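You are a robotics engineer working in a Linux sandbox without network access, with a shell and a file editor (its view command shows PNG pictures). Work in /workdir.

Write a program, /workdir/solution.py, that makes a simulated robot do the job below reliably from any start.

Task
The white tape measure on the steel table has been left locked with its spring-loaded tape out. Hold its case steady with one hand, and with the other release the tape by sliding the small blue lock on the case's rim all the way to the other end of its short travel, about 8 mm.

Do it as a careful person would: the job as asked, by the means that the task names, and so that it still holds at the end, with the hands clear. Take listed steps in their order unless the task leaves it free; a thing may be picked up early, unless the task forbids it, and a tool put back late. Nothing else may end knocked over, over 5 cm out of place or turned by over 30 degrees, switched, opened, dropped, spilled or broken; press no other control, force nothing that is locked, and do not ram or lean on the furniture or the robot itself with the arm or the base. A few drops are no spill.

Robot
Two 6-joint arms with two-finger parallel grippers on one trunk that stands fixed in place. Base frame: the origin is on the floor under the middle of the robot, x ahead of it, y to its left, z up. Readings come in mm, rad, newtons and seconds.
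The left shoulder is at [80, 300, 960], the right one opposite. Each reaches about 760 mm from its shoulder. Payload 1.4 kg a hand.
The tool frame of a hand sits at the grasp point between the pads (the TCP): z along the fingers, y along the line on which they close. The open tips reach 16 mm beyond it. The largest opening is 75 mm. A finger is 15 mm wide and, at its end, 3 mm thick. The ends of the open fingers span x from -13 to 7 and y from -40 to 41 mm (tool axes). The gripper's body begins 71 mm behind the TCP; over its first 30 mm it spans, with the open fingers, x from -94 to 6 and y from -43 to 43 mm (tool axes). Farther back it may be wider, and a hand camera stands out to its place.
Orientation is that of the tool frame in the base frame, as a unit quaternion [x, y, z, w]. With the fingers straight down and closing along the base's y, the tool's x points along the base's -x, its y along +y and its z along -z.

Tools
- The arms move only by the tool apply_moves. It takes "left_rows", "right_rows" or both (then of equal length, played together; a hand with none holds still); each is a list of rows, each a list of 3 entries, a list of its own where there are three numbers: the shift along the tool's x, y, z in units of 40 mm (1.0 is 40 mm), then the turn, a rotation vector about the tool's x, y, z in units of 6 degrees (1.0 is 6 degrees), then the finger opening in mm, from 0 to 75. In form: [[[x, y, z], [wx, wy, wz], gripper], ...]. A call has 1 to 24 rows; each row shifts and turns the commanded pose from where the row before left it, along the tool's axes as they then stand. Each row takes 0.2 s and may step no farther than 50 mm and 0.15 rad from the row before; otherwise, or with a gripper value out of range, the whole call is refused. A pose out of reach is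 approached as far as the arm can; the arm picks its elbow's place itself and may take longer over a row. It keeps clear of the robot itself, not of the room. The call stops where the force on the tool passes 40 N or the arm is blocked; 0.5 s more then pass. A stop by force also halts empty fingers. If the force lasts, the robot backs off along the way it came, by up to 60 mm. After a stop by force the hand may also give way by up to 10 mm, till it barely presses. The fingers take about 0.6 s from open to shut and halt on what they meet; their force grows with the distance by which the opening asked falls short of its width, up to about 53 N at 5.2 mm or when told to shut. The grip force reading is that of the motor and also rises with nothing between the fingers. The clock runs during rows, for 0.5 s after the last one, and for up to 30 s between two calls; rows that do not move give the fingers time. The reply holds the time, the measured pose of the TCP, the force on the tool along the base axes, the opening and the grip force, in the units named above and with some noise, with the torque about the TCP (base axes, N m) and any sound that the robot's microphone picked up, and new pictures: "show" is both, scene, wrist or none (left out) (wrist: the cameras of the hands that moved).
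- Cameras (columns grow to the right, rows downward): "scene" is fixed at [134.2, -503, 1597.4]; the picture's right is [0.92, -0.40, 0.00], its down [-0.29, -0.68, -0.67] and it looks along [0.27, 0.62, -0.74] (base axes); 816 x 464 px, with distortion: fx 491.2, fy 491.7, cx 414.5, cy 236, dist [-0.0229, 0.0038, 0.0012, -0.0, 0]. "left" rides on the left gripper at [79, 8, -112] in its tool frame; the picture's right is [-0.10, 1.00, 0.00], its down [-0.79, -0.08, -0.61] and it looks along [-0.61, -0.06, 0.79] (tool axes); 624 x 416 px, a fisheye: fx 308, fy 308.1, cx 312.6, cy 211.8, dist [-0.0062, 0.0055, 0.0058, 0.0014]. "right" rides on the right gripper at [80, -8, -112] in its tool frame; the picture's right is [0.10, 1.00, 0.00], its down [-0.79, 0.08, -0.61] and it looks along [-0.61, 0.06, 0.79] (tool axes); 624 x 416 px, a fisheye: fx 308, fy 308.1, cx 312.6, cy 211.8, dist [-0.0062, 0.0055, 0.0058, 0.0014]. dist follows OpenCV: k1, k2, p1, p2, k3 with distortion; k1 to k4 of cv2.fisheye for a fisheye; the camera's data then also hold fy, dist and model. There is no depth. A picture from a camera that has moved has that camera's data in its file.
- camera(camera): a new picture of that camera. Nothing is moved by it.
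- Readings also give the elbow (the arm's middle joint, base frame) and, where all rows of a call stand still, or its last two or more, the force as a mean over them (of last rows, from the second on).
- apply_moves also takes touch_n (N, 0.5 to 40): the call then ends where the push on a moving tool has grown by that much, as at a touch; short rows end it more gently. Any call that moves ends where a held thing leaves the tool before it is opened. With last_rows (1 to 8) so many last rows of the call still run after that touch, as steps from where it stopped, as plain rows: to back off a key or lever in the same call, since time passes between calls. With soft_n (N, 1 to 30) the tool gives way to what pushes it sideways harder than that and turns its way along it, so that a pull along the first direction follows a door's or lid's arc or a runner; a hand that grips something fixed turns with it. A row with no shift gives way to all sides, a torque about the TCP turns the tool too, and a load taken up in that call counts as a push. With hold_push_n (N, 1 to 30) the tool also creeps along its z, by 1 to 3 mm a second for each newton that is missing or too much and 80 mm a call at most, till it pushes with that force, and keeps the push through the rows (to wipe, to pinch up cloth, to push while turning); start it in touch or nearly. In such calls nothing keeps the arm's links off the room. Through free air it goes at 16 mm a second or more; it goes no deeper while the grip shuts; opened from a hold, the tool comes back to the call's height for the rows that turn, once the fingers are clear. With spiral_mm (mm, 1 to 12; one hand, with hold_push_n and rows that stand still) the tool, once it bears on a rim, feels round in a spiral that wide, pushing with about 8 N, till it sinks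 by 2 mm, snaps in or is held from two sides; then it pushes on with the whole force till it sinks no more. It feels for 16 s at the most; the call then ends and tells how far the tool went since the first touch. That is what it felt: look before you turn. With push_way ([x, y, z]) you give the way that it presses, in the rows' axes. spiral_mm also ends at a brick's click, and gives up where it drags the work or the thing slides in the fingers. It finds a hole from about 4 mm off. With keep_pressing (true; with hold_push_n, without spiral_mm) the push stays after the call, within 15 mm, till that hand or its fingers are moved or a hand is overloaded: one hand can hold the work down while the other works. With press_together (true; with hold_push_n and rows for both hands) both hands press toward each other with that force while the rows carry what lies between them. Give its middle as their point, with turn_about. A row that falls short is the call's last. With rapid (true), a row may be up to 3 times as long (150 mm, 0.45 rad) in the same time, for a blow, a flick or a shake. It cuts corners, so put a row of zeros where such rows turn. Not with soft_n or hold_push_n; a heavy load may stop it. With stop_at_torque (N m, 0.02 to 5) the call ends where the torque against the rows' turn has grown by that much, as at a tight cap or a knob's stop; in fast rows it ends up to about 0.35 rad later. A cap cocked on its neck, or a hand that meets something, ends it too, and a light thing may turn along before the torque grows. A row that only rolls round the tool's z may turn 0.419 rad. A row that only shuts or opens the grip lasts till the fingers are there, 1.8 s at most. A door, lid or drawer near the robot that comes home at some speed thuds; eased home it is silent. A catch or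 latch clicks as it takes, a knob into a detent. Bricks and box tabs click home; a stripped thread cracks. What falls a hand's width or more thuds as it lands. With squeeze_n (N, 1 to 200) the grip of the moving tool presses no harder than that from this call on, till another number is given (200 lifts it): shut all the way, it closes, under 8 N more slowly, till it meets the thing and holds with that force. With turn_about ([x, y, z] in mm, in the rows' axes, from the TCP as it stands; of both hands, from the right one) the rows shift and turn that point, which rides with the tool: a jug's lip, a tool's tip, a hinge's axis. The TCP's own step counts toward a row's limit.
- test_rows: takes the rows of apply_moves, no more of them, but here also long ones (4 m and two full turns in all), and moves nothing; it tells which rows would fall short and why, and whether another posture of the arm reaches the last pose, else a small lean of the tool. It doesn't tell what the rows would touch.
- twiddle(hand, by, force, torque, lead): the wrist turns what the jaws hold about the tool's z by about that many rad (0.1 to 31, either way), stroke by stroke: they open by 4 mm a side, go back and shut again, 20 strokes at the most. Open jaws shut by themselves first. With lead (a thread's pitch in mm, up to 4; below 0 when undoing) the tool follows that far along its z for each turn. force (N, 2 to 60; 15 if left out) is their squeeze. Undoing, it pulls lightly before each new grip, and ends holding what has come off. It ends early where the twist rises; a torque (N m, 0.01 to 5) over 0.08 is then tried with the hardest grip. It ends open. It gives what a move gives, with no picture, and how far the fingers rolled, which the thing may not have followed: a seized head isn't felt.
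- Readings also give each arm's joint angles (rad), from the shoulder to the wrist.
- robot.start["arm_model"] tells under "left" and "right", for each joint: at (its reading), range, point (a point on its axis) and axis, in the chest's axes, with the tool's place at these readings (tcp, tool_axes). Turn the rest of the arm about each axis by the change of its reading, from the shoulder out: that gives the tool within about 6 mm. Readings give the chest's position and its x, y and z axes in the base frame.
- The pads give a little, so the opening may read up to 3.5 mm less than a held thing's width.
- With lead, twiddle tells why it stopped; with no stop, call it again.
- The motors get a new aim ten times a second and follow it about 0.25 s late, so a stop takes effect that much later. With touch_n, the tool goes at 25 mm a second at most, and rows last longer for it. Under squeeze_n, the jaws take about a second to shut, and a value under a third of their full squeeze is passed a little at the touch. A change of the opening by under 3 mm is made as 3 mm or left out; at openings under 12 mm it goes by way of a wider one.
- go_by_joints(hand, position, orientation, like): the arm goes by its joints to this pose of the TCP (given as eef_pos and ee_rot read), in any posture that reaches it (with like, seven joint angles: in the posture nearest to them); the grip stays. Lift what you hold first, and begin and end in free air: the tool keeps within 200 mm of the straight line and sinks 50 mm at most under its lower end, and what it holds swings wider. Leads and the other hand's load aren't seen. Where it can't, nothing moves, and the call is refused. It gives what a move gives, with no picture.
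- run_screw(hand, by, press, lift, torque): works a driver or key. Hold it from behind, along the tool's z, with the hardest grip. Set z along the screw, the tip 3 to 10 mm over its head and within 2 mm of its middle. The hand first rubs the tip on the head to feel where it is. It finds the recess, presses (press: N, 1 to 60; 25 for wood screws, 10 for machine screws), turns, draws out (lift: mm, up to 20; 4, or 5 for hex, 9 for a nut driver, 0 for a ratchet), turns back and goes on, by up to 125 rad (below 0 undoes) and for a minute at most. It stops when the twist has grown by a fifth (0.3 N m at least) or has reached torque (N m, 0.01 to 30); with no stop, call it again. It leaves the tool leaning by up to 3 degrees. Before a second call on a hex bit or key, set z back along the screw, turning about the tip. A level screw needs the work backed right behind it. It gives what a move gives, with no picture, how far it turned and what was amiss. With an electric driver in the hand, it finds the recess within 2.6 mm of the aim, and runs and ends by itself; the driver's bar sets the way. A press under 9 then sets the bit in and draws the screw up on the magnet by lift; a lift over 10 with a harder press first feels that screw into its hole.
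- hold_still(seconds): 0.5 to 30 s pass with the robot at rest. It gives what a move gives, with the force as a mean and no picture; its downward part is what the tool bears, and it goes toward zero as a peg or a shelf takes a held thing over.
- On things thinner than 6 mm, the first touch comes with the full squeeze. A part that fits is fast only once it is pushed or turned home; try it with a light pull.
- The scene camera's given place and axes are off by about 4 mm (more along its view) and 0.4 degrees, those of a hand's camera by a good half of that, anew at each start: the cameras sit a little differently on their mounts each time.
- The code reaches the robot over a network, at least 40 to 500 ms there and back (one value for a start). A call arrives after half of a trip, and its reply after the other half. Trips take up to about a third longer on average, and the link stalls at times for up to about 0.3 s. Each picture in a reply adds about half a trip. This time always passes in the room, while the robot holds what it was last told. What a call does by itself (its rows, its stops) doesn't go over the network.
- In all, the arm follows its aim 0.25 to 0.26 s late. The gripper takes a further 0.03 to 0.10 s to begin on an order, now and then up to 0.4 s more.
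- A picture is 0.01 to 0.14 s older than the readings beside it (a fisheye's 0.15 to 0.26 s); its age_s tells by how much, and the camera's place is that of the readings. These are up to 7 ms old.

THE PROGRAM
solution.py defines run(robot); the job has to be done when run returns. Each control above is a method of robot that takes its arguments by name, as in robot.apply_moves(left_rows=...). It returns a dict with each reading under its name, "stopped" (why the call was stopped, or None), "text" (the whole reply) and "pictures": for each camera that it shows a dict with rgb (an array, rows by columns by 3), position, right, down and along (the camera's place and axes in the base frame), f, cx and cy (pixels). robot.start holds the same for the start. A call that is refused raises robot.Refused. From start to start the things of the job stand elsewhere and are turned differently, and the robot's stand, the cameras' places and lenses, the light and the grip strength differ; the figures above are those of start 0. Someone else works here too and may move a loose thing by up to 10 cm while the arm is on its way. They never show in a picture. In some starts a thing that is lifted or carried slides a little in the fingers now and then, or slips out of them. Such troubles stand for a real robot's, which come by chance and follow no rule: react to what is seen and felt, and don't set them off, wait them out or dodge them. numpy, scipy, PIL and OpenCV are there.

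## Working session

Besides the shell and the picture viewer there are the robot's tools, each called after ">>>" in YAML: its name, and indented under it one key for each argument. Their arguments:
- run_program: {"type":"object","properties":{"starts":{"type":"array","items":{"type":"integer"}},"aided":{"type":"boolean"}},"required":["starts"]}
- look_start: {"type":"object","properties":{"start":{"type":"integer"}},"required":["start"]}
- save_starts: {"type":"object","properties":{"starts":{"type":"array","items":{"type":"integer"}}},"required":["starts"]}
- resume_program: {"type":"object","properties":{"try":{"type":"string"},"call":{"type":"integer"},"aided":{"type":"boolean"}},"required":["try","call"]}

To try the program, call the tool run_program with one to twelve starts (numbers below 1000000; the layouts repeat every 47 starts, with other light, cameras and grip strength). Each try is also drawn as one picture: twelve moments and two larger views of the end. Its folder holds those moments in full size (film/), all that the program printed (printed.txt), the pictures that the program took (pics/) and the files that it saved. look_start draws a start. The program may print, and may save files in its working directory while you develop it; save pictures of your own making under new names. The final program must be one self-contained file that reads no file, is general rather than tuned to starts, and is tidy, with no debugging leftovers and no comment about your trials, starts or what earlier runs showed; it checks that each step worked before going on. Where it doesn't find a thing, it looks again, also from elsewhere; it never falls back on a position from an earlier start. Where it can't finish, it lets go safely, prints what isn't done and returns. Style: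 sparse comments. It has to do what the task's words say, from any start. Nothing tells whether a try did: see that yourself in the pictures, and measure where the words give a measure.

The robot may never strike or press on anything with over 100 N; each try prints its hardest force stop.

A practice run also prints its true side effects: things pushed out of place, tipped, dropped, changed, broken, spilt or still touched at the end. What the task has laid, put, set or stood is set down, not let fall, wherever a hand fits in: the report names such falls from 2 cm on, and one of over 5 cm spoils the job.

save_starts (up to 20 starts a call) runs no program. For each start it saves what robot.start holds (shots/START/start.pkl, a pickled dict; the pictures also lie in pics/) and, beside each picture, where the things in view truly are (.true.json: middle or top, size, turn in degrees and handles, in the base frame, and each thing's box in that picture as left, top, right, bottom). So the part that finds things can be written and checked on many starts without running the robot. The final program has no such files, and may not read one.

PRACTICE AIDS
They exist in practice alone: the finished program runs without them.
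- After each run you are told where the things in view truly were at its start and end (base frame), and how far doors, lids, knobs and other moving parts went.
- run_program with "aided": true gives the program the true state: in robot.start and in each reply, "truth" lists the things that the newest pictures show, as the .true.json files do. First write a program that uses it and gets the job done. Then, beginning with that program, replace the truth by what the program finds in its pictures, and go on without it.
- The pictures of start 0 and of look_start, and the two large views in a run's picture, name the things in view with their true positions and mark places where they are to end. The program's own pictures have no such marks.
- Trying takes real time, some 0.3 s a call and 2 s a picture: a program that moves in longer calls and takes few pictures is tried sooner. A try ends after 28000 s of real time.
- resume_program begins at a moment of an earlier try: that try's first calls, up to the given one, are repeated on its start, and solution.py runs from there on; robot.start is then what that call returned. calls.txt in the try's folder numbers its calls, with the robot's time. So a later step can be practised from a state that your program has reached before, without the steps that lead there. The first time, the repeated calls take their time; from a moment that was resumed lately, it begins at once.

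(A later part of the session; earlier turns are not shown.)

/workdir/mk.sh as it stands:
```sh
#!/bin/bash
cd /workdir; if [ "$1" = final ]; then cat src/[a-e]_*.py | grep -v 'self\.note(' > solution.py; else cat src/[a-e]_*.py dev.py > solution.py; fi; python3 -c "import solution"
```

View /workdir/runs/038_start269/film.png

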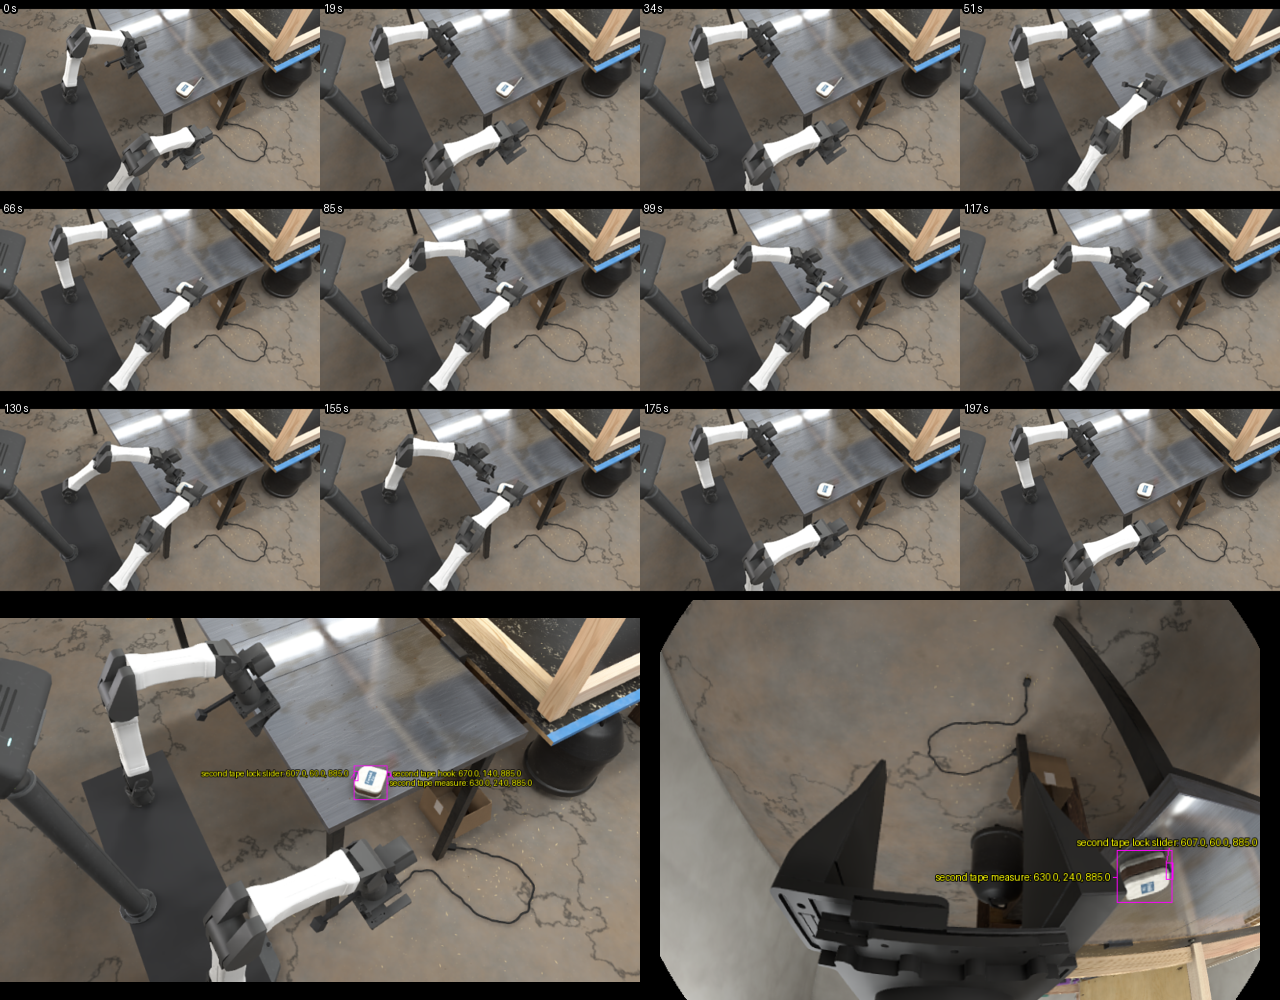

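>>> run_program:
  starts: [270,271,272,273,274,275,276,277,278,279,280,281]
  aided: false

```text
start 270: the program ran to its end; ended at 323 s after 249 calls; force stops 0; side effects: none; picture: runs/039_start270/film.png
truly, at the start (base frame, mm): second tape measure middle [611.0, -29.0, 885.0], turned -51.0 degrees; second tape lock slider middle [652.0, -13.0, 885.0], slid to 8.0 (shut 0.0, open 8.0); second tape hook middle [656.0, -138.0, 885.0], slid to 90.5 (shut 0.0, open 275.0); second fourth tape length middle [615.0, -86.0, 885.0], slid to 35.5 (shut 0.0, open 220.0)
truly, at the end (base frame, mm): second tape measure middle [587.0, -6.0, 885.0], turned -44.0 degrees; second tape lock slider middle [620.0, 20.0, 885.0], slid to 0.0 (shut 0.0, open 8.0); second tape hook middle [578.0, -46.0, 885.0], slid to -0.0 (shut 0.0, open 275.0)
truly, parts that move: second tape lock slider slides from 0 (shut) to 8 (open) mm: 8 at the start, 0 to 8 on the way, 0 at the end; second tape hook slides from 0 (shut) to 275 (open) mm: 90.5 at the start, -0 to 90.5 on the way, -0 at the end; second fourth tape length slides from 0 (shut) to 220 (open) mm: 35.5 at the start, -0 to 35.5 on the way, -0 at the end
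The lock is at the other end of its travel.

start 271: the program ran to its end; ended at 177 s after 155 calls; force stops 0; side effects: none; picture: runs/039_start271/film.png
truly, at the start (base frame, mm): second tape measure middle [631.0, 77.0, 885.0], turned 31.0 degrees; second tape lock slider middle [621.0, 120.0, 885.0], slid to 8.0 (shut 0.0, open 8.0); second fourth tape length middle [688.0, 73.0, 885.0], slid to 35.5 (shut 0.0, open 220.0); second tape hook middle [745.0, 105.0, 885.0], slid to 90.5 (shut 0.0, open 275.0)
truly, at the end (base frame, mm): second tape measure middle [630.0, 78.0, 885.0], turned 33.0 degrees; second tape lock slider middle [613.0, 117.0, 885.0], slid to 0.0 (shut 0.0, open 8.0); second tape hook middle [668.0, 61.0, 885.0], slid to -0.0 (shut 0.0, open 275.0)
truly, parts that move: second tape lock slider slides from 0 (shut) to 8 (open) mm: 8 at the start, -0 to 8 on the way, 0 at the end; second fourth tape length slides from 0 (shut) to 220 (open) mm: 35.5 at the start, -0 to 35.5 on the way, -0 at the end; second tape hook slides from 0 (shut) to 275 (open) mm: 90.5 at the start, -0 to 90.5 on the way, -0 at the end
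The lock is at the other end of its travel.

start 272: the program ran to its end; ended at 207 s after 146 calls; force stops 0; side effects: none; picture: runs/039_start272/film.png
truly, at the start (base frame, mm): second tape measure middle [526.0, -42.0, 885.0], turned 64.0 degrees; second tape lock slider middle [494.0, -11.0, 885.0], slid to 8.0 (shut 0.0, open 8.0); second tape hook middle [606.0, 44.0, 885.0], slid to 90.5 (shut 0.0, open 275.0); second fourth tape length middle [575.0, -14.0, 885.0], slid to 35.5 (shut 0.0, open 220.0)
truly, at the end (base frame, mm): second tape measure middle [526.0, -42.0, 885.0], turned 64.0 degrees; second tape lock slider middle [491.0, -18.0, 885.0], slid to 0.0 (shut 0.0, open 8.0); second tape hook middle [567.0, -37.0, 885.0], slid to -0.0 (shut 0.0, open 275.0)
truly, parts that move: second tape lock slider slides from 0 (shut) to 8 (open) mm: 8 at the start, -0 to 8 on the way, 0 at the end; second tape hook slides from 0 (shut) to 275 (open) mm: 90.5 at the start, -0 to 90.5 on the way, -0 at the end; second fourth tape length slides from 0 (shut) to 220 (open) mm: 35.5 at the start, -0 to 35.5 on the way, -0 at the end
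The lock is at the other end of its travel.

start 273: the program ran to its end; ended at 180 s after 158 calls; force stops 0; side effects: none; picture: runs/039_start273/film.png
truly, at the start (base frame, mm): second tape measure middle [482.0, 12.0, 885.0], turned 89.0 degrees; second tape lock slider middle [440.0, 26.0, 885.0], slid to 8.0 (shut 0.0, open 8.0); second tape hook middle [517.0, 124.0, 885.0], slid to 90.5 (shut 0.0, open 275.0); second fourth tape length middle [515.0, 58.0, 885.0], slid to 35.5 (shut 0.0, open 220.0)
truly, at the end (base frame, mm): second tape measure middle [482.0, 12.0, 885.0], turned 90.0 degrees; second tape lock slider middle [440.0, 18.0, 885.0], slid to 0.0 (shut 0.0, open 8.0)
truly, parts that move: second tape lock slider slides from 0 (shut) to 8 (open) mm: 8 at the start, -0 to 8 on the way, 0 at the end; second tape hook slides from 0 (shut) to 275 (open) mm: 90.5 at the start, -0 to 90.5 on the way, -0 at the end; second fourth tape length slides from 0 (shut) to 220 (open) mm: 35.5 at the start, -0 to 35.5 on the way, -0 at the end
The lock is at the other end of its travel.

start 274: the program ran to its end; ended at 192 s after 146 calls; force stops 0; side effects: none; picture: runs/039_start274/film.png
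truly, at the start (base frame, mm): second tape measure middle [522.0, 185.0, 885.0], turned 36.0 degrees; second tape lock slider middle [509.0, 227.0, 885.0], slid to 8.0 (shut 0.0, open 8.0); second fourth tape length middle [579.0, 186.0, 885.0], slid to 35.5 (shut 0.0, open 220.0); second tape hook middle [634.0, 223.0, 885.0], slid to 90.5 (shut 0.0, open 275.0)
truly, at the end (base frame, mm): second tape measure middle [520.0, 183.0, 885.0], turned 37.0 degrees; second tape lock slider middle [500.0, 221.0, 885.0], slid to 0.0 (shut 0.0, open 8.0); second tape hook middle [559.0, 169.0, 885.0], slid to -0.0 (shut 0.0, open 275.0)
truly, parts that move: second tape lock slider slides from 0 (shut) to 8 (open) mm: 8 at the start, -0 to 8 on the way, 0 at the end; second fourth tape length slides from 0 (shut) to 220 (open) mm: 35.5 at the start, -0 to 35.5 on the way, -0 at the end; second tape hook slides from 0 (shut) to 275 (open) mm: 90.5 at the start, -0 to 90.5 on the way, -0 at the end
The lock is at the other end of its travel.

start 275: the program ran to its end; ended at 182 s after 156 calls; force stops 0; side effects: none; picture: runs/039_start275/film.png
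truly, at the start (base frame, mm): second tape measure middle [492.0, 93.0, 885.0], turned -49.0 degrees; second tape lock slider middle [533.0, 110.0, 885.0], slid to 8.0 (shut 0.0, open 8.0); second first tape length middle [474.0, 63.0, 885.0], slid to -0.0 (shut 0.0, open 55.0); second fourth tape length middle [498.0, 37.0, 885.0], slid to 35.5 (shut 0.0, open 220.0); second tape hook middle [539.0, -15.0, 885.0], slid to 90.5 (shut 0.0, open 275.0)
truly, at the end (base frame, mm): second tape measure middle [492.0, 93.0, 885.0], turned -49.0 degrees; second tape lock slider middle [528.0, 116.0, 885.0], slid to 0.0 (shut 0.0, open 8.0); second tape hook middle [480.0, 54.0, 885.0], slid to -0.0 (shut 0.0, open 275.0)
truly, parts that move: second tape lock slider slides from 0 (shut) to 8 (open) mm: 8 at the start, -0 to 8 on the way, 0 at the end; second first tape length slides from 0 (shut) to 55 (open) mm: -0 at the start, -0 to -0 on the way, -0 at the end; second fourth tape length slides from 0 (shut) to 220 (open) mm: 35.5 at the start, -0 to 35.5 on the way, -0 at the end; second tape hook slides from 0 (shut) to 275 (open) mm: 90.5 at the start, -0 to 90.5 on the way, -0 at the end
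The lock is at the other end of its travel.

start 276: the program ran to its end; ended at 226 s after 184 calls; force stops 0; side effects: none; picture: runs/039_start276/film.png
truly, at the start (base frame, mm): second tape measure middle [637.0, 78.0, 885.0], turned -113.0 degrees; second tape lock slider middle [670.0, 49.0, 885.0], slid to 8.0 (shut 0.0, open 8.0); second fourth tape length middle [589.0, 48.0, 885.0], slid to 35.5 (shut 0.0, open 220.0); second tape hook middle [562.0, -13.0, 885.0], slid to 90.5 (shut 0.0, open 275.0)
truly, at the end (base frame, mm): second tape measure middle [637.0, 79.0, 885.0], turned -112.0 degrees; second tape lock slider middle [674.0, 58.0, 885.0], slid to 0.2 (shut 0.0, open 8.0); second tape hook middle [597.0, 71.0, 885.0], slid to -0.0 (shut 0.0, open 275.0)
truly, parts that move: second tape lock slider slides from 0 (shut) to 8 (open) mm: 8 at the start, 0.2 to 8 on the way, 0.2 at the end; second fourth tape length slides from 0 (shut) to 220 (open) mm: 35.5 at the start, -0 to 35.5 on the way, -0 at the end; second tape hook slides from 0 (shut) to 275 (open) mm: 90.5 at the start, -0 to 90.5 on the way, -0 at the end; second first tape length slides from 0 (shut) to 55 (open) mm: -0 at the start, -0 to -0 on the way, -0 at the end; second third tape length slides from 0 (shut) to 165 (open) mm: -0 at the start, -0 to -0 on the way, -0 at the end
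The lock is at the other end of its travel.

start 277: the program ran to its end; ended at 310 s after 211 calls; force stops 0; side effects: none; picture: runs/039_start277/film.png
truly, at the start (base frame, mm): second tape measure middle [548.0, 169.0, 885.0], turned 136.0 degrees; second tape lock slider middle [509.0, 148.0, 885.0], slid to 8.0 (shut 0.0, open 8.0); second tape hook middle [491.0, 272.0, 885.0], slid to 90.5 (shut 0.0, open 275.0); second fourth tape length middle [537.0, 225.0, 885.0], slid to 35.5 (shut 0.0, open 220.0)
truly, at the end (base frame, mm): second tape measure middle [528.0, 145.0, 885.0], turned 146.0 degrees; second tape lock slider middle [499.0, 113.0, 885.0], slid to 0.0 (shut 0.0, open 8.0); second tape hook middle [529.0, 186.0, 885.0], slid to -0.0 (shut 0.0, open 275.0)
truly, parts that move: second tape lock slider slides from 0 (shut) to 8 (open) mm: 8 at the start, 0 to 8 on the way, 0 at the end; second tape hook slides from 0 (shut) to 275 (open) mm: 90.5 at the start, -0 to 90.5 on the way, -0 at the end; second fourth tape length slides from 0 (shut) to 220 (open) mm: 35.5 at the start, -0 to 35.5 on the way, -0 at the end
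The lock is at the other end of its travel.

start 278: the program ran to its end; ended at 203 s after 142 calls; force stops 0; side effects: none; picture: runs/039_start278/film.png
truly, at the start (base frame, mm): second tape measure middle [608.0, -53.0, 885.0], turned 19.0 degrees; second tape lock slider middle [607.0, -9.0, 885.0], slid to 8.0 (shut 0.0, open 8.0); second fourth tape length middle [663.0, -68.0, 885.0], slid to 35.5 (shut 0.0, open 220.0); second tape hook middle [726.0, -48.0, 885.0], slid to 90.5 (shut 0.0, open 275.0)
truly, at the end (base frame, mm): second tape measure middle [608.0, -53.0, 885.0], turned 20.0 degrees; second tape lock slider middle [599.0, -11.0, 885.0], slid to 0.0 (shut 0.0, open 8.0); second tape hook middle [640.0, -78.0, 885.0], slid to -0.0 (shut 0.0, open 275.0)
truly, parts that move: second tape lock slider slides from 0 (shut) to 8 (open) mm: 8 at the start, 0 to 8 on the way, 0 at the end; second fourth tape length slides from 0 (shut) to 220 (open) mm: 35.5 at the start, -0 to 35.5 on the way, -0 at the end; second tape hook slides from 0 (shut) to 275 (open) mm: 90.5 at the start, -0 to 90.5 on the way, -0 at the end
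The lock is at the other end of its travel.

start 279: the program ran to its end; ended at 158 s after 159 calls; force stops 0; side effects: none; picture: runs/039_start279/film.png
truly, at the start (base frame, mm): second tape measure middle [533.0, -19.0, 885.0], turned -57.0 degrees; second tape lock slider middle [576.0, -8.0, 885.0], slid to 8.0 (shut 0.0, open 8.0); second tape hook middle [565.0, -132.0, 885.0], slid to 90.5 (shut 0.0, open 275.0); second fourth tape length middle [531.0, -76.0, 885.0], slid to 35.5 (shut 0.0, open 220.0); second first tape length middle [511.0, -46.0, 885.0], slid to -0.0 (shut 0.0, open 55.0)
truly, at the end (base frame, mm): second tape measure middle [533.0, -19.0, 885.0], turned -57.0 degrees; second tape lock slider middle [572.0, -1.0, 885.0], slid to 0.0 (shut 0.0, open 8.0); second tape hook middle [516.0, -56.0, 885.0], slid to -0.0 (shut 0.0, open 275.0)
truly, parts that move: second tape lock slider slides from 0 (shut) to 8 (open) mm: 8 at the start, -0 to 8 on the way, 0 at the end; second tape hook slides from 0 (shut) to 275 (open) mm: 90.5 at the start, -0 to 90.5 on the way, -0 at the end; second fourth tape length slides from 0 (shut) to 220 (open) mm: 35.5 at the start, -0 to 35.5 on the way, -0 at the end; second first tape length slides from 0 (shut) to 55 (open) mm: -0 at the start, -0 to -0 on the way, -0 at the end
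The lock is at the other end of its travel.

start 280: the program ran to its end; ended at 192 s after 171 calls; force stops 0; side effects: none; picture: runs/039_start280/film.png
truly, at the start (base frame, mm): second tape measure middle [616.0, 22.0, 885.0], turned -13.0 degrees; second tape lock slider middle [639.0, 59.0, 885.0], slid to 8.0 (shut 0.0, open 8.0); second fourth tape length middle [654.0, -20.0, 885.0], slid to 35.5 (shut 0.0, open 220.0); second tape hook middle [718.0, -38.0, 885.0], slid to 90.5 (shut 0.0, open 275.0)
truly, at the end (base frame, mm): second tape measure middle [615.0, 23.0, 885.0], turned -12.0 degrees; second tape lock slider middle [630.0, 63.0, 885.0], slid to 0.0 (shut 0.0, open 8.0); second tape hook middle [630.0, -16.0, 885.0], slid to -0.0 (shut 0.0, open 275.0)
truly, parts that move: second tape lock slider slides from 0 (shut) to 8 (open) mm: 8 at the start, -0 to 8 on the way, 0 at the end; second fourth tape length slides from 0 (shut) to 220 (open) mm: 35.5 at the start, -0 to 35.5 on the way, -0 at the end; second tape hook slides from 0 (shut) to 275 (open) mm: 90.5 at the start, -0 to 90.5 on the way, -0 at the end
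The lock is at the other end of its travel.

start 281: the program ran to its end; ended at 482 s after 342 calls; force stops 0; side effects: none; picture: runs/039_start281/film.png
truly, at the start (base frame, mm): second tape measure middle [651.0, -93.0, 885.0], turned 97.0 degrees; second tape lock slider middle [608.0, -84.0, 885.0], slid to 8.0 (shut 0.0, open 8.0); second fourth tape length middle [677.0, -43.0, 885.0], slid to 35.5 (shut 0.0, open 220.0); second tape hook middle [671.0, 23.0, 885.0], slid to 90.5 (shut 0.0, open 275.0)
truly, at the end (base frame, mm): second tape measure middle [643.0, -95.0, 885.0], turned 120.0 degrees; second tape lock slider middle [604.0, -111.0, 885.0], slid to 0.0 (shut 0.0, open 8.0); second tape hook middle [661.0, -58.0, 885.0], slid to -0.0 (shut 0.0, open 275.0)
truly, parts that move: second tape lock slider slides from 0 (shut) to 8 (open) mm: 8 at the start, 0 to 8 on the way, 0 at the end; second fourth tape length slides from 0 (shut) to 220 (open) mm: 35.5 at the start, -0 to 35.5 on the way, -0 at the end; second tape hook slides from 0 (shut) to 275 (open) mm: 90.5 at the start, -0 to 90.5 on the way, -0 at the end
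Setback: the left arm was held up: stopped in row 2 (left hand): the arm was blocked; the commanded pose is now the measured one.
Setback: the case slipped.
The lock is at the other end of its travel.
```

```bash
cd /workdir && cp solution.py final_v3.py && ./mk.sh && cat dev.py && cat lg.sh sl.sh && cat runs/039_start281/calls.txt | wc -l
```

```text
import pickle, json, builtins
_out = open('log.txt', 'w'); BRIEF = []
def print(*a):
    builtins.print(*a, file=_out); _out.flush()
    if str(a[0]).startswith(('Setback', 'Not done', 'The lock')): BRIEF.append(str(a[0])[:48].replace('Setback: ', '!'))
np.set_printoptions(precision=2, suppress=True, linewidth=220)
LOG = []
STATE = dict(truth=None, t=0, force={})
class Spy:
    def __init__(s, robot): s.robot = robot; s.start = robot.start; s.Refused = robot.Refused
    def __getattr__(s, name):
        def call(**kw):
            r = getattr(s.robot, name)(**kw)
            if r.get('truth'): STATE['truth'] = r['truth']
            if 't' in r: STATE['t'] = r['t']
            for h in SIDE:
                if h + '_contact_force' in r: STATE['force'][h] = np.array(r[h + '_contact_force'])
            STATE['blocked'] = 'blocked' in (r.get('stopped') or '')
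            if r.get('stopped'): print('  stopped:', r['stopped']); BRIEF.append('STOP(%s)' % r['stopped'].split(': ')[1][:16])
            if name == 'test_rows':
                if 'every row' not in r['text']: print('  test>', r['text'][:300])
            elif name != 'camera':
                for l in r['text'].split('\n'):
                    if not l.startswith(('t:', 'left_', 'right_', 'chest', 'left joints', 'right joints', 'stops so far')): print('  >', l[:200])
            return r
        return call
def _truth():
    return ' '.join(f"{x['centre'][:2]} {x['yaw']}" if 'yaw' in x else f"lock {x['now']}" for x in STATE['truth'] or [] if x['name'].endswith('measure') or 'lock' in x['name'])
_view = Arm.view
def view(s):
    s.seen = _view(s); FITS.clear(); return s.seen
Arm.view = view
FITS = []
_fit_case = fit_case
def fit_case(*a, **k):
    FITS.append(_fit_case(*a, **k)); return FITS[-1]
_look = Arm.look
def look(s, *a, **k):
    prior = s.case; ok = False; left = None
    try:
        left = _look(s, *a, **k); ok = True
        return left
    finally:
        f = max(FITS, key=lambda f: f.edges + f.label)
        import sys
        tag = sys._getframe(1).f_code.co_name
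        if tag == 'reach': tag = sys._getframe(2).f_code.co_name
        print(len(LOG), '%.0fs' % STATE['t'], s.hand[0], tag, 'ok' if ok else 'FAIL', f.edges, f.label, 'case', f.p.round(1), '%.1f' % np.degrees(yaw_of(f.R)), 'tilt', np.degrees(f.R[:2, 2]).round(1), 'tip', s.on_case(TIP).round(1), 'F', (s.case.R.T @ STATE['force'].get(s.hand, UP)).round(0), 'L', left, '|', _truth())
        v = s.seen
        if tag == 'see_lock': BRIEF.append(f'L={left}')
        LOG.append(dict(tag=tag, hand=s.hand, ok=ok, lens=v.lens, eye=v.eye, axes=v.axes, fit=(f.p, f.R), prior=(prior.p, prior.R), p=s.p, R=s.R, width=s.width, truth=STATE['truth']))
Arm.look = look
MOVES = []
_settle = Arm.settle
def settle(s, q, *a, **k):
    q0, c0 = s.q, s.aimed()
    _settle(s, q, *a, **k)
    MOVES.append((s.hand, q0, c0, q, s.aimed(), s.q, s.sag))
Arm.settle = settle
PUSHES = []
_push = Arm.push
def push(s, q, point, force):
    p0, R0, q0 = s.p, s.R, s.q; STATE['aim'] = None; ok = False
    try:
        f = _push(s, q, point, force); ok = True
        return f
    finally:
        a = STATE['aim']; c = inverse(s.hand, *a)[0][0]
        PUSHES.append(dict(ok=ok, hand=s.hand, force=force, lag0=np.linalg.norm(a[0] - p0), lag=np.linalg.norm(a[0] - s.p), rot0=angle_between(a[1], R0), dq=c - q0, F=STATE['force'][s.hand], blocked=STATE['blocked']))
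Arm.push = push
_rows_to = Arm.rows_to
def rows_to(s, *a):
    for r in _rows_to(s, *a):
        STATE['aim'] = r[1]; yield r
Arm.rows_to = rows_to
def note(s, **kw):
    if 'inward' in kw: STATE['draw'] = kw; return
    if 'gone' in kw: kw = {**kw, **STATE['draw']}
    if 'nudge' in kw: BRIEF.append('NUDGE')
    if 'press' in kw: STATE['N'] = kw['press']
    if 'expected' in kw: BRIEF.append('N%.0f looks %d miss %s w%.0f/%.0f:' % (STATE['N'], len(LOG), kw['miss'].round(1).tolist(), kw['width'], kw['expected']))
    if 'gone' in kw and (kw['gone'] > .8 or kw['force'] > 14): BRIEF.append('%d>%.1f' % (kw['force'], kw['gone']))
    for k, v in kw.items():
        if isinstance(v, SimpleNamespace): print('   ', k, v.hand, {a: np.round(b, 2).tolist() for a, b in vars(v).items() if a not in ('hand', 'R')}, 'z', v.R[:, 2], 'x', v.R[:, 0])
    print('      ', *[f'{k}={np.round(v, 1) if not isinstance(v, str) else v}' for k, v in kw.items() if not isinstance(v, SimpleNamespace)])
Job.note = note
_init = Job.__init__
def init(s, robot):
    _init(s, robot); STATE['job'] = s
Job.__init__ = init
_run = run
def run(robot):
    try: _run(Spy(robot))
    finally:
        for a in STATE['job'].arms.values(): print('mount', a.hand, [(e.round(1).tolist(), round(float(s), 2)) for e, s in a.mounts])
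        builtins.print(' '.join(BRIEF))
        pickle.dump(LOG, open('log.pkl', 'wb')); pickle.dump(MOVES, open('moves.pkl', 'wb')); pickle.dump(PUSHES, open('pushes.pkl', 'wb'))
_withdraw = Job.withdraw
def withdraw(s):
    try: _withdraw(s)
    except Exception as e:
        print('Setback: (withdraw) %s' % e); raise
Job.withdraw = withdraw
ATTEMPTS = 3
#!/bin/bash
# lg.sh RUN from to : compact log
python3 - "$@" <<'P'
import sys,re
L=open(f'/workdir/runs/{sys.argv[1]}/log.txt').read().split('\n'); a,b=int(sys.argv[2]),int(sys.argv[3]); cur=0; out=[]
for l in L:
    m=re.match(r'(\d+) \d+s ',l)
    if m: cur=int(m[1])
    if not a<=cur<=b or not l.strip() or l.startswith(('mount','  stopped')): continue
    l=re.sub(r'\[\s+','[',re.sub(r'\s+',' ',l)).replace("'","").replace(' L None','').replace(' left=None','').replace('. ',' ').replace('.]',']')
    if m: out.append(re.sub(r'^(\d+) \d+s',r'\1',l).replace(' ok','').replace('case ',''))
    elif out and re.match(r' (force|miss|press|left|room)',l): out[-1]+=' ##'+re.sub(r' (off|shift)=\[.*?\]','',l)
    else: out.append(l[:260])
print('\n'.join(out))
P
#!/bin/bash
# slide steps of a run, compactly
python3 - "$1" <<'P'
import sys,re
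L=open(f'/workdir/runs/{sys.argv[1]}/log.txt').read().split('\n'); sq=lambda l: re.sub(r'\[\s+','[',re.sub(r'\s+',' ',l)).replace("'","").replace('. ',' ').replace('.]',']').replace('.0 ',' ')
for a,b in zip(L,L[1:]):
    m=re.match(r'(\d+) .* slide \w+ (\d+) .*tip (\[.*?\]) F.*\| \[(.*?)\] (\S+) lock (\S+)',a)
    if m: print(sq(f"{m[1]} tip{m[3]} yaw {m[5]} lock {m[6]} "+re.sub(r' (off|shift)=\[.*?\]','',b).replace('force=','F').replace('weight=','W').replace('width=','w')))
    elif re.match(r'\s+(hold|slide) ',a) and ('foot' in a or 'pinch' in b): print(sq(re.sub(r"'p': \[.*?\], ",'',a)))
    elif re.match(r'Setback|\s+(cost|after)=',a): print(sq(a)[:90])
P
342
```

View /workdir/runs/039_start281/film.png

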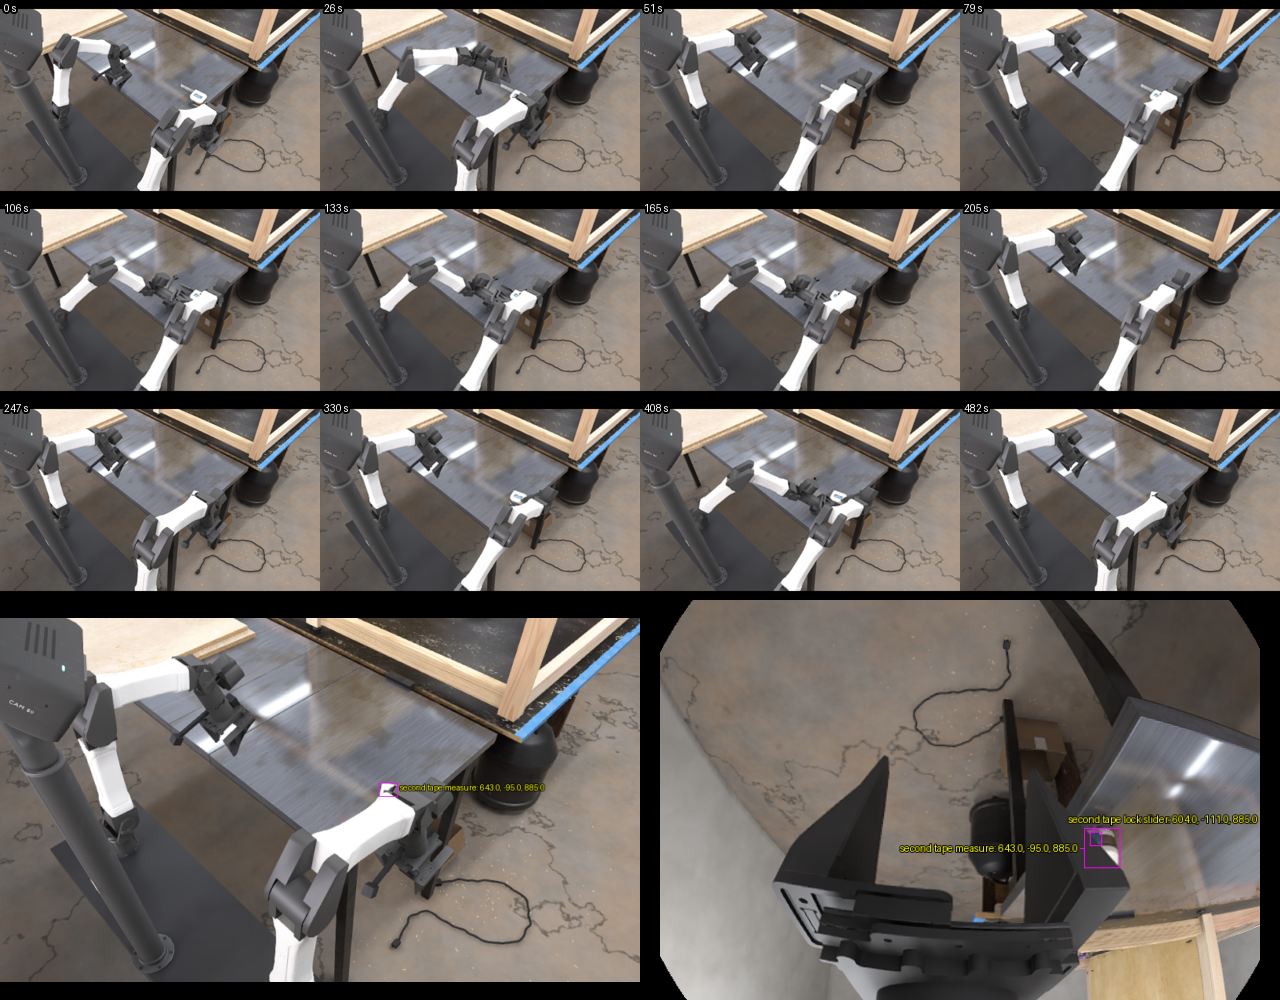

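>>> run_program:
  starts: [269,281,262]
  aided: true

```text
start 269: the program ran to its end; ended at 185 s after 131 calls; force stops 0; side effects: none; picture: runs/040_start269/film.png
truly, at the start (base frame, mm): second tape measure middle [631.0, 31.0, 885.0], turned 24.0 degrees; second tape lock slider middle [626.0, 75.0, 885.0], slid to 8.0 (shut 0.0, open 8.0); second fourth tape length middle [687.0, 21.0, 885.0], slid to 35.5 (shut 0.0, open 220.0); second tape hook middle [748.0, 46.0, 885.0], slid to 90.5 (shut 0.0, open 275.0)
truly, at the end (base frame, mm): second tape measure middle [630.0, 27.0, 885.0], turned 35.0 degrees; second tape lock slider middle [611.0, 65.0, 885.0], slid to 0.2 (shut 0.0, open 8.0); second tape hook middle [668.0, 12.0, 885.0], slid to -0.0 (shut 0.0, open 275.0)
truly, parts that move: second tape lock slider slides from 0 (shut) to 8 (open) mm: 8 at the start, 0 to 8 on the way, 0.2 at the end; second fourth tape length slides from 0 (shut) to 220 (open) mm: 35.5 at the start, -0 to 35.5 on the way, -0 at the end; second tape hook slides from 0 (shut) to 275 (open) mm: 90.5 at the start, -0 to 90.5 on the way, -0 at the end
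N8 looks 17 miss [0.2, 1.4, -0.3] w25/26: 2>1.1 2>1.1 3>1.7 4>2.0 5>2.7 STOP(the held thing l) !the left arm was held up: stopped in ro L=0.0 The lock is at the other end of its travel.

start 281: the program ran to its end; ended at 432 s after 294 calls; force stops 0; side effects: none; picture: runs/040_start281/film.png
truly, at the start (base frame, mm): second tape measure middle [651.0, -93.0, 885.0], turned 97.0 degrees; second tape lock slider middle [608.0, -84.0, 885.0], slid to 8.0 (shut 0.0, open 8.0); second fourth tape length middle [677.0, -43.0, 885.0], slid to 35.5 (shut 0.0, open 220.0); second tape hook middle [671.0, 23.0, 885.0], slid to 90.5 (shut 0.0, open 275.0)
truly, at the end (base frame, mm): second tape measure middle [646.0, -95.0, 885.0], turned 109.0 degrees; second tape lock slider middle [605.0, -103.0, 885.0], slid to 0.0 (shut 0.0, open 8.0); second tape hook middle [671.0, -62.0, 885.0], slid to -0.0 (shut 0.0, open 275.0)
truly, parts that move: second tape lock slider slides from 0 (shut) to 8 (open) mm: 8 at the start, -0 to 8 on the way, 0 at the end; second fourth tape length slides from 0 (shut) to 220 (open) mm: 35.5 at the start, -0 to 35.5 on the way, -0 at the end; second tape hook slides from 0 (shut) to 275 (open) mm: 90.5 at the start, -0 to 90.5 on the way, -0 at the end; second first tape length slides from 0 (shut) to 55 (open) mm: -0 at the start, -0 to -0 on the way, -0 at the end
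N9 looks 16 miss [0.3, -0.2, -2.4] w20/23: 6>1.0 7>1.2 !the case slipped. L=6.25 N9 looks 42 miss [0.9, -0.7, -0.8] w27/27: 6>3.5 6>5.5 6>6.2 7>6.2 L=0.25 The lock is at the other end of its travel.

start 262: the program ran to its end; ended at 180 s after 170 calls; force stops 0; side effects: none; picture: runs/040_start262/film.png
truly, at the start (base frame, mm): second tape measure middle [541.0, 277.0, 885.0], turned -49.0 degrees; second tape lock slider middle [582.0, 294.0, 885.0], slid to 8.0 (shut 0.0, open 8.0); second fourth tape length middle [547.0, 221.0, 885.0], slid to 35.5 (shut 0.0, open 220.0); second tape hook middle [589.0, 169.0, 885.0], slid to 90.5 (shut 0.0, open 275.0)
truly, at the end (base frame, mm): second tape measure middle [538.0, 281.0, 885.0], turned -43.0 degrees; second tape lock slider middle [571.0, 307.0, 885.0], slid to 0.0 (shut 0.0, open 8.0); second tape hook middle [530.0, 241.0, 885.0], slid to -0.0 (shut 0.0, open 275.0)
truly, parts that move: second tape lock slider slides from 0 (shut) to 8 (open) mm: 8 at the start, -0 to 8 on the way, 0 at the end; second fourth tape length slides from 0 (shut) to 220 (open) mm: 35.5 at the start, -0 to 35.5 on the way, -0 at the end; second tape hook slides from 0 (shut) to 275 (open) mm: 90.5 at the start, -0 to 90.5 on the way, -0 at the end
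N5 looks 20 miss [1.9, 0.3, -1.9] w29/28: 8>2.0 8>2.5 9>8.0 9>8.0 10>8.0 L=-1.0 The lock is at the other end of its travel.
```

```bash
cd /workdir && for s in 269 281 262; do echo == $s; ./sl.sh 040_start$s; done
```

```text
== 269
 cost=4.1
 cost=3.7
 hold right {cost: 2.19, q: [0.36, 0.99, 0.87, 0.57, 1.14, 1.43], foot: [-6.0, -3.0, 16.0], point: [-20.0, -6.0, 20.0], opening: 0.0} z [0.59 0.36 -0.72] x [-0.33 0.92 0.19]
17 tip[13.7 46.6 -2.2] yaw 26 lock 7.8 F2 gone=1.1 lag=14.9 w24.7 W0 inward=0.0
18 tip[13.7 46.5 -2.2] yaw 26 lock 7.7 F2 gone=1.1 lag=15.6 w24.7 W0 inward=0.0
19 tip[13.2 46.9 -2 ] yaw 28 lock 7.6 F3 gone=1.7 lag=25.2 w24.3 W0.7 inward=0.0
20 tip[13 47.1 -2.1] yaw 28 lock 7.5 F4 gone=2 lag=46.3 w24.3 W3.2 inward=0.2
21 tip[12.3 47.4 -2.1] yaw 29 lock 7 F5 gone=2.7 lag=54.8 w24.3 W3.6 inward=0.7
Setback: the left arm was held up: stopped in row 2 (left hand): the held thing left the t
== 281
 cost=7.2
 cost=4.3
 hold right {cost: 1.23, q: [0.13, 0.92, 1.0, 0.52, 1.11, 0.77], foot: [7.5, -3.0, 16.0], point: [-20.0, 18.0, 20.0], opening: 0.0} z [0.43 -0.61 -0.67] x [0.64 0.73 -0.25]
16 tip[16.6 46 -1.4] yaw 97 lock 7.9 F2 gone=0.2 lag=12.1 w20.3 W0 inward=0.0
17 tip[16.5 46 -1.4] yaw 97 lock 7.7 F3 gone=0.5 lag=18 w20.2 W0 inward=0.0
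18 tip[16.4 46 -1.4] yaw 97 lock 7.6 F4 gone=0.5 lag=31.1 w20.2 W2.5 inward=0.0
19 tip[16.1 46 -1.5] yaw 97 lock 7.4 F5 gone=0.7 lag=56.1 w20.2 W4.8 inward=0.0
20 tip[15.8 46 -1.5] yaw 97 lock 6.9 F6 gone=1 lag=59.8 w20.2 W5 inward=0.0
21 tip[15.4 46 -1.5] yaw 98 lock 6.7 F7 gone=1.2 lag=69.1 w20.2 W5.8 inward=0.0
22 tip[16.1 48 -1.4] yaw 108 lock 6.4 F8 gone=0.8 lag=61.6 w20.2 W5.7 inward=0.0
Setback: the case slipped.
 cost=5.1
 cost=4.0
 hold right {cost: 1.55, q: [0.06, 0.97, 1.03, 0.36, 0.81, 0.71], foot: [7.5, -3.0, 16.0], point: [-20.0, 18.0, 20.0], opening: 0.0} z [0.52 -0.7 -0.5 ] x [0.69 0.68 -0.24]
42 tip[10.2 45.6 -2.6] yaw 109 lock 6.1 F2 gone=0.2 lag=12.6 w27 W0 inward=0.0
43 tip[10.2 45.6 -2.6] yaw 109 lock 6 F3 gone=0.3 lag=19.2 w27 W0 inward=0.0
44 tip[10 45.6 -2.6] yaw 109 lock 5.9 F4 gone=0.4 lag=21.6 w27 W2.4 inward=0.0
45 tip[9.9 45.6 -2.6] yaw 109 lock 5.6 F5 gone=0.7 lag=45.4 w26.8 W4.9 inward=0.0
46 tip[7.3 45.7 -2.6] yaw 109 lock 3 F6 gone=3.5 lag=67.9 w26.5 W7.2 inward=0.0
47 tip[5.6 45.8 -2.5] yaw 109 lock 1.2 F6 gone=5.5 lag=68.8 w26.3 W7.2 inward=0.0
48 tip[4.5 45.8 -2.5] yaw 109 lock -0 F6 gone=6.2 lag=68.9 w26.3 W7.2 inward=0.0
49 tip[4.5 45.8 -2.4] yaw 109 lock -0 F7 gone=6.2 lag=67.9 w26.3 W7.3 inward=0.0
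== 262
 cost=5.5
 cost=5.1
 hold right {cost: 4.42, q: [0.85, 1.08, 0.84, 0.14, 1.69, 1.55], foot: [7.5, -3.0, 16.0], point: [4.0, -18.0, 20.0], opening: 0.0} z [0.04 0.85 -0.52] x [-0.99 -0.02 -0.11]
20 tip[19.1 46.7 -7.4] yaw -48 lock 7.9 F2 gone=0.1 lag=5.6 w28.8 W0 inward=0.0
21 tip[19 46.7 -7.4] yaw -48 lock 7.9 F3 gone=0.2 lag=20.4 w28.8 W2.4 inward=0.0
22 tip[18.8 46.6 -7.4] yaw -48 lock 7.8 F4 gone=0.4 lag=35.9 w28.8 W4.9 inward=0.0
23 tip[18.8 46.6 -7.4] yaw -48 lock 7.7 F5 gone=0.4 lag=49.8 w28.8 W7 inward=0.0
24 tip[18.7 46.7 -7.4] yaw -48 lock 7.6 F6 gone=0.5 lag=53.8 w28.8 W7.2 inward=0.0
25 tip[18.5 46.7 -7.4] yaw -48 lock 7.5 F7 gone=0.7 lag=63.5 w28.8 W8.4 inward=0.0
26 tip[17.2 46.7 -7.4] yaw -48 lock 6.2 F8 gone=2 lag=64.5 w28.8 W7.9 inward=0.0
27 tip[16.7 46.6 -7.4] yaw -48 lock 5.7 F8 gone=2.5 lag=64.6 w28.8 W7.9 inward=0.0
28 tip[10.7 46.5 -7.4] yaw -47 lock -0 F9 gone=8 lag=59.5 w28.8 W6.9 inward=0.0
29 tip[10.7 46.7 -7.4] yaw -45 lock -0 F9 gone=8 lag=61.1 w28.8 W6.9 inward=0.0
30 tip[10.8 46.7 -7.5] yaw -44 lock -0 F10 gone=8 lag=58.8 w28.8 W5.8 inward=0.0
```

```bash
cd /workdir && ls && grep -l "hold_push_n\|keep_pressing" -r . --include=*.py --include=*.txt --include=*.md 2>/dev/null | head -20; cat t8.py
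```

```text
ba.py
base.py
cand.py
cand2.py
cand3.py
cand4.py
ctl.py
dev.py
e1.py
e2.py
e3.py
e4.py
edges.py
final_v1.py
final_v2.py
final_v3.py
kin.py
lay.pkl
lg.sh
log.txt
mk.sh
mont.py
ov.py
ov2.py
ov3.py
pics
plan.py
pp.pkl
runs
scenefits.pkl
sheet.py
shots
show.py
sl.sh
solution.py
sph.py
src
src_v1
src_v2
src_v3
src_v4
src_v5
src_v6
src_v7
src_v8
src_v9
start0
summ.py
t1.py
t10.py
t11.py
t12.py
t13.py
t14.py
t15.py
t16.py
t17.py
t18.py
t19.py
t2.py
t20.py
t21.py
t22.py
t23.py
t24.py
t25.py
t26.py
t27.py
t28.py
t29.py
t3.py
t30.py
t31.py
t32.py
t33.py
t34.py
t35.py
t4.py
t5.py
t6.py
t7.py
t8.py
t9.py
tips.py
view
vis.py
wristfits.pkl
x1.py
x2.py
x3.py
x4.py
./runs/007_start15/solution.py
import pickle,sys,importlib
import numpy as np
from multiprocessing import Pool
from types import SimpleNamespace
A,B=importlib.import_module(sys.argv[1]),importlib.import_module(sys.argv[2])
np.set_printoptions(precision=2,suppress=True,linewidth=200)
lay=pickle.load(open('lay.pkl','rb'))
def one(s):
    c,y=lay[s]; case=SimpleNamespace(p=c,R=A.rotz(np.radians(y))); out=[]; Rs=[]
    for M in (A,B):
        cost,H,S=M.plan(dict(left=case,right=case))
        if H is None: out.append('NONE'); Rs.append(np.eye(3)); continue
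        dn=B.unit(S.R[:,2]*[1,0,1]); out.append('%s c%.1f ov %s cx %.2f z%s p%s'%(S.hand[0],cost,np.round([B.lock_overlap(S.p[None]+k*dn,S.R[None])[0] for k in (-4,0,3)],1),abs(S.R[0,1]),S.R[:,2],(S.p+S.R@B.TIP).round(1))); Rs.append(S.R)
    return f'{s} '+out[0]+('' if out[0]==out[1] else '  ->  '+out[1])
with Pool(2) as P:
    for r in P.imap(one,[int(a) for a in sys.argv[3:]] or range(47)): print(r,flush=True)
```

```bash
cd /workdir && for d in runs/0{2,3,4}*; do if [ -f $d/log.txt ]; then s=${d##*start}; echo "$(basename $d) L$((s%47)) $(grep -o 'N[0-9]* looks' $d/printed.txt | tr '\n' ' ')"; fi; done | awk '{print $2, $3}' | sort -V | uniq | awk '{a[$1]=a[$1]" "$2} END{for(k in a) print k":"a[k]}' | sort -V | tr '\n' ';'; echo; ./lg.sh 040_start269 0 30
```

```text
L0:  N12;L1: N8;L2: N12;L3: N18;L4: N15;L5: N14 N15;L6: N9 N12;L7: N6;L8: N15;L9: N9;L10: N12;L11: N15 N17;L12: N15 N16;L13: N9;L14: N13;L15: N21;L16: N15;L17: N14;L18:  N6 N7;L19: N13;L20: N6 N7;L22: N19;L23:  N6;L24: N15;L26:  N8;L27: N5;L30: N15 N18;L31: N14;L32: N21;L33: N9;L34: N8;L35: N12;L36: N7;L37: N17;L38: N18;L39: N6;L40: N12;L41: N7 N8 N9;L42: N17 N18;L43: N13;L44: N14;L45: N9;L46: N9 N12;
 cost=4.1
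0 l first_look 172 59 [634.5 29.7 883 ] 22.1 tilt [-1.1 -2.1] tip [-21.5 70.5 103.7] F [-5 3 -2] L 8.0 | [631.0, 31.0] 24.0 lock 8.0
1 l first_look 181 56 [636.6 33.5 883 ] 22.7 tilt [-1.2 -2.3] tip [16.6 40.5 69.6] F [-6 5 -2] L 8.0 | [631.0, 31.0] 24.0 lock 8.0
2 r first_look 186 60 [633.2 38.4 902.7] 22.9 tilt [-0.9 -2.9] tip [-66.1 -38.1 111.9] F [-5 0 -1] L 8.75 | [631.0, 31.0] 24.0 lock 8.0
3 r first_look 147 52 [630.5 39.6 900.3] 23.3 tilt [-0.7 -3.3] tip [-14.1 2 100.6] F [-3 0 1] L 8.0 | [631.0, 31.0] 24.0 lock 8.0
 cost=3.7
 hold right {cost: 2.19, p: [-29.23, -5.81, 34.69], q: [0.36, 0.99, 0.87, 0.57, 1.14, 1.43], foot: [-6.0, -3.0, 16.0], point: [-20.0, -6.0, 20.0], opening: 0.0} z [0.59 0.36 -0.72] x [-0.33 0.92 0.19]
 slide left {cost: 1.28, p: [11.91, 54.82, 10.3], q: [0.32, 0.98, 0.81, 0.75, 1.23, -0.84], opening: 36.35} z [0.16 -0.62 -0.77] x [0.12 0.78 -0.61]
4 r hold 148 50 [630.9 38.9 899.7] 23.1 tilt [-0.7 -3.2] tip [-17.7 2.3 96.1] F [-9 1 -2] L 7.75 | [631.0, 31.0] 24.0 lock 8.0
5 r hold 144 48 [631.4 36.3 898.8] 22.8 tilt [-0.6 -3.2] tip [-18.4 2.2 50.5] F [-8 0 0] L 8.0 | [631.0, 31.0] 24.0 lock 8.0
6 r hold 127 40 [630.8 36.4 898.3] 22.8 tilt [-0.6 -3.1] tip [-18.7 0.6 32.1] F [-0 -1 2] | [631.0, 31.0] 24.0 lock 8.0
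7 r hold 123 37 [631.2 35.2 896.9] 22.7 tilt [-0.4 -2.9] tip [-20.1 0.1 22.1] F [-6 1 2] | [631.0, 31.0] 24.0 lock 8.0 ## press=4.0 miss=[-0.4 0.2 -1.1] lag=34.4
8 r hold 127 38 [631.3 35 895.4] 22.6 tilt [-0.3 -2.6] tip [-20.1 0.1 21.8] F [5 -1 8] | [631.0, 31.0] 24.0 lock 8.0 ## press=8.2 miss=[-0.3 0.2 -1.3] lag=72.5
9 r hold 123 37 [631.3 35 895.3] 22.6 tilt [-0.3 -2.6] tip [-20.1 0.1 21.9] F [-5 1 6] | [631.0, 31.0] 24.0 lock 8.0 ## press=8.1 miss=[-0.4 0.2 -1.2] lag=72.9
10 l pinch 162 52 [634.4 30.9 882.5] 22.8 tilt [-1.3 -2.5] tip [25.6 46.4 70.5] F [-4 3 -0] L 8.5 | [631.0, 31.0] 24.0 lock 8.0
 slide left {cost: 1.22, p: [11.91, 54.82, 10.3], q: [0.32, 0.97, 0.83, 0.74, 1.24, -0.83], opening: 36.35} z [0.16 -0.62 -0.77] x [0.12 0.78 -0.61]
11 l pinch 160 53 [634.7 31.3 883.8] 22.8 tilt [-1.3 -2.4] tip [21.5 45.1 62.8] F [5 -4 1] L 8.25 | [631.0, 31.0] 24.0 lock 8.0
12 l pinch 134 35 [633.1 30.2 882 ] 22.3 tilt [-1.2 -2.3] tip [17.4 62 38.1] F [-10 8 -3] L 8.0 | [631.0, 31.0] 24.0 lock 8.0
13 l pinch 123 39 [633.1 28.8 882.8] 21.2 tilt [-1 -2.1] tip [11.5 62 34.7] F [-5 5 -2] L 7.5 | [631.0, 31.0] 24.0 lock 8.0
14 l pinch 88 39 [632.3 28.1 883.2] 20.9 tilt [-1 -1.9] tip [12 60.3 12.5] F [-8 6 -1] L 7.25 | [631.0, 31.0] 24.0 lock 8.0
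15 l pinch 76 43 [632 27.8 881.9] 21.4 tilt [-0.9 -1.6] tip [14 46.3 -1.9] F [-7 5 -1] L 7.5 | [631.0, 31.0] 24.0 lock 8.0
16 l pinch 57 25 [632.2 27.4 882.9] 21.5 tilt [-1 -1.5] tip [14.6 46.2 -2.3] F [-4 4 -0] L 7.75 | [631.0, 31.0] 24.0 lock 7.9 ## miss=[0.2 1.4 -0.3] width=25.1 expected=26.3
17 l slide 57 24 [630.8 28 883.5] 22.0 tilt [-0.7 -1.4] tip [13.7 46.6 -2.2] F [1 1 1] L 7.0 | [630.0, 32.0] 26.0 lock 7.8 ## force=2 gone=1.1 lag=14.9 width=24.7 weight=0.0 inward=0.0
18 l slide 57 24 [630.9 28.1 883.5] 22.2 tilt [-0.8 -1.4] tip [13.7 46.5 -2.2] F [1 1 -0] L 7.0 | [630.0, 32.0] 26.0 lock 7.7 ## force=2 gone=1.1 lag=15.6 width=24.7 weight=0.0 inward=0.0
19 l slide 60 24 [629.7 27.6 883.5] 22.8 tilt [-0.6 -1.3] tip [13.2 46.9 -2 ] F [4 0 2] L 6.5 | [630.0, 32.0] 28.0 lock 7.6 ## force=3.0 gone=1.7 lag=25.2 width=24.3 weight=0.7 inward=0.0
20 l slide 59 23 [628.7 27.9 881.7] 23.2 tilt [-0.1 -1.2] tip [13 47.1 -2.1] F [7 -2 5] L 6.0 | [630.0, 32.0] 28.0 lock 7.5 ## force=4.0 gone=2.0 lag=46.3 width=24.3 weight=3.2 inward=0.2
21 l slide 62 24 [627.9 26.4 882.4] 23.3 tilt [-0.1 -1.2] tip [12.3 47.4 -2.1] F [0 5 4] L 5.5 | [629.0, 32.0] 29.0 lock 7.0 ## force=5.0 gone=2.7 lag=54.8 width=24.3 weight=3.6 inward=0.7
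 > stopped in row 2 (left hand): the held thing left the tool; the commanded pose is now the measured one
Setback: the left arm was held up: stopped in row 2 (left hand): the held thing left the tool; the commanded pose is now the measured one.
22 l see_lock 178 60 [631.2 26.8 882.5] 32.5 tilt [-0.1 -2.2] tip [-15.1 119.2 117 ] F [-1 3 -1] L 0.0 | [630.0, 27.0] 35.0 lock 0.2
The lock is at the other end of its travel.
```

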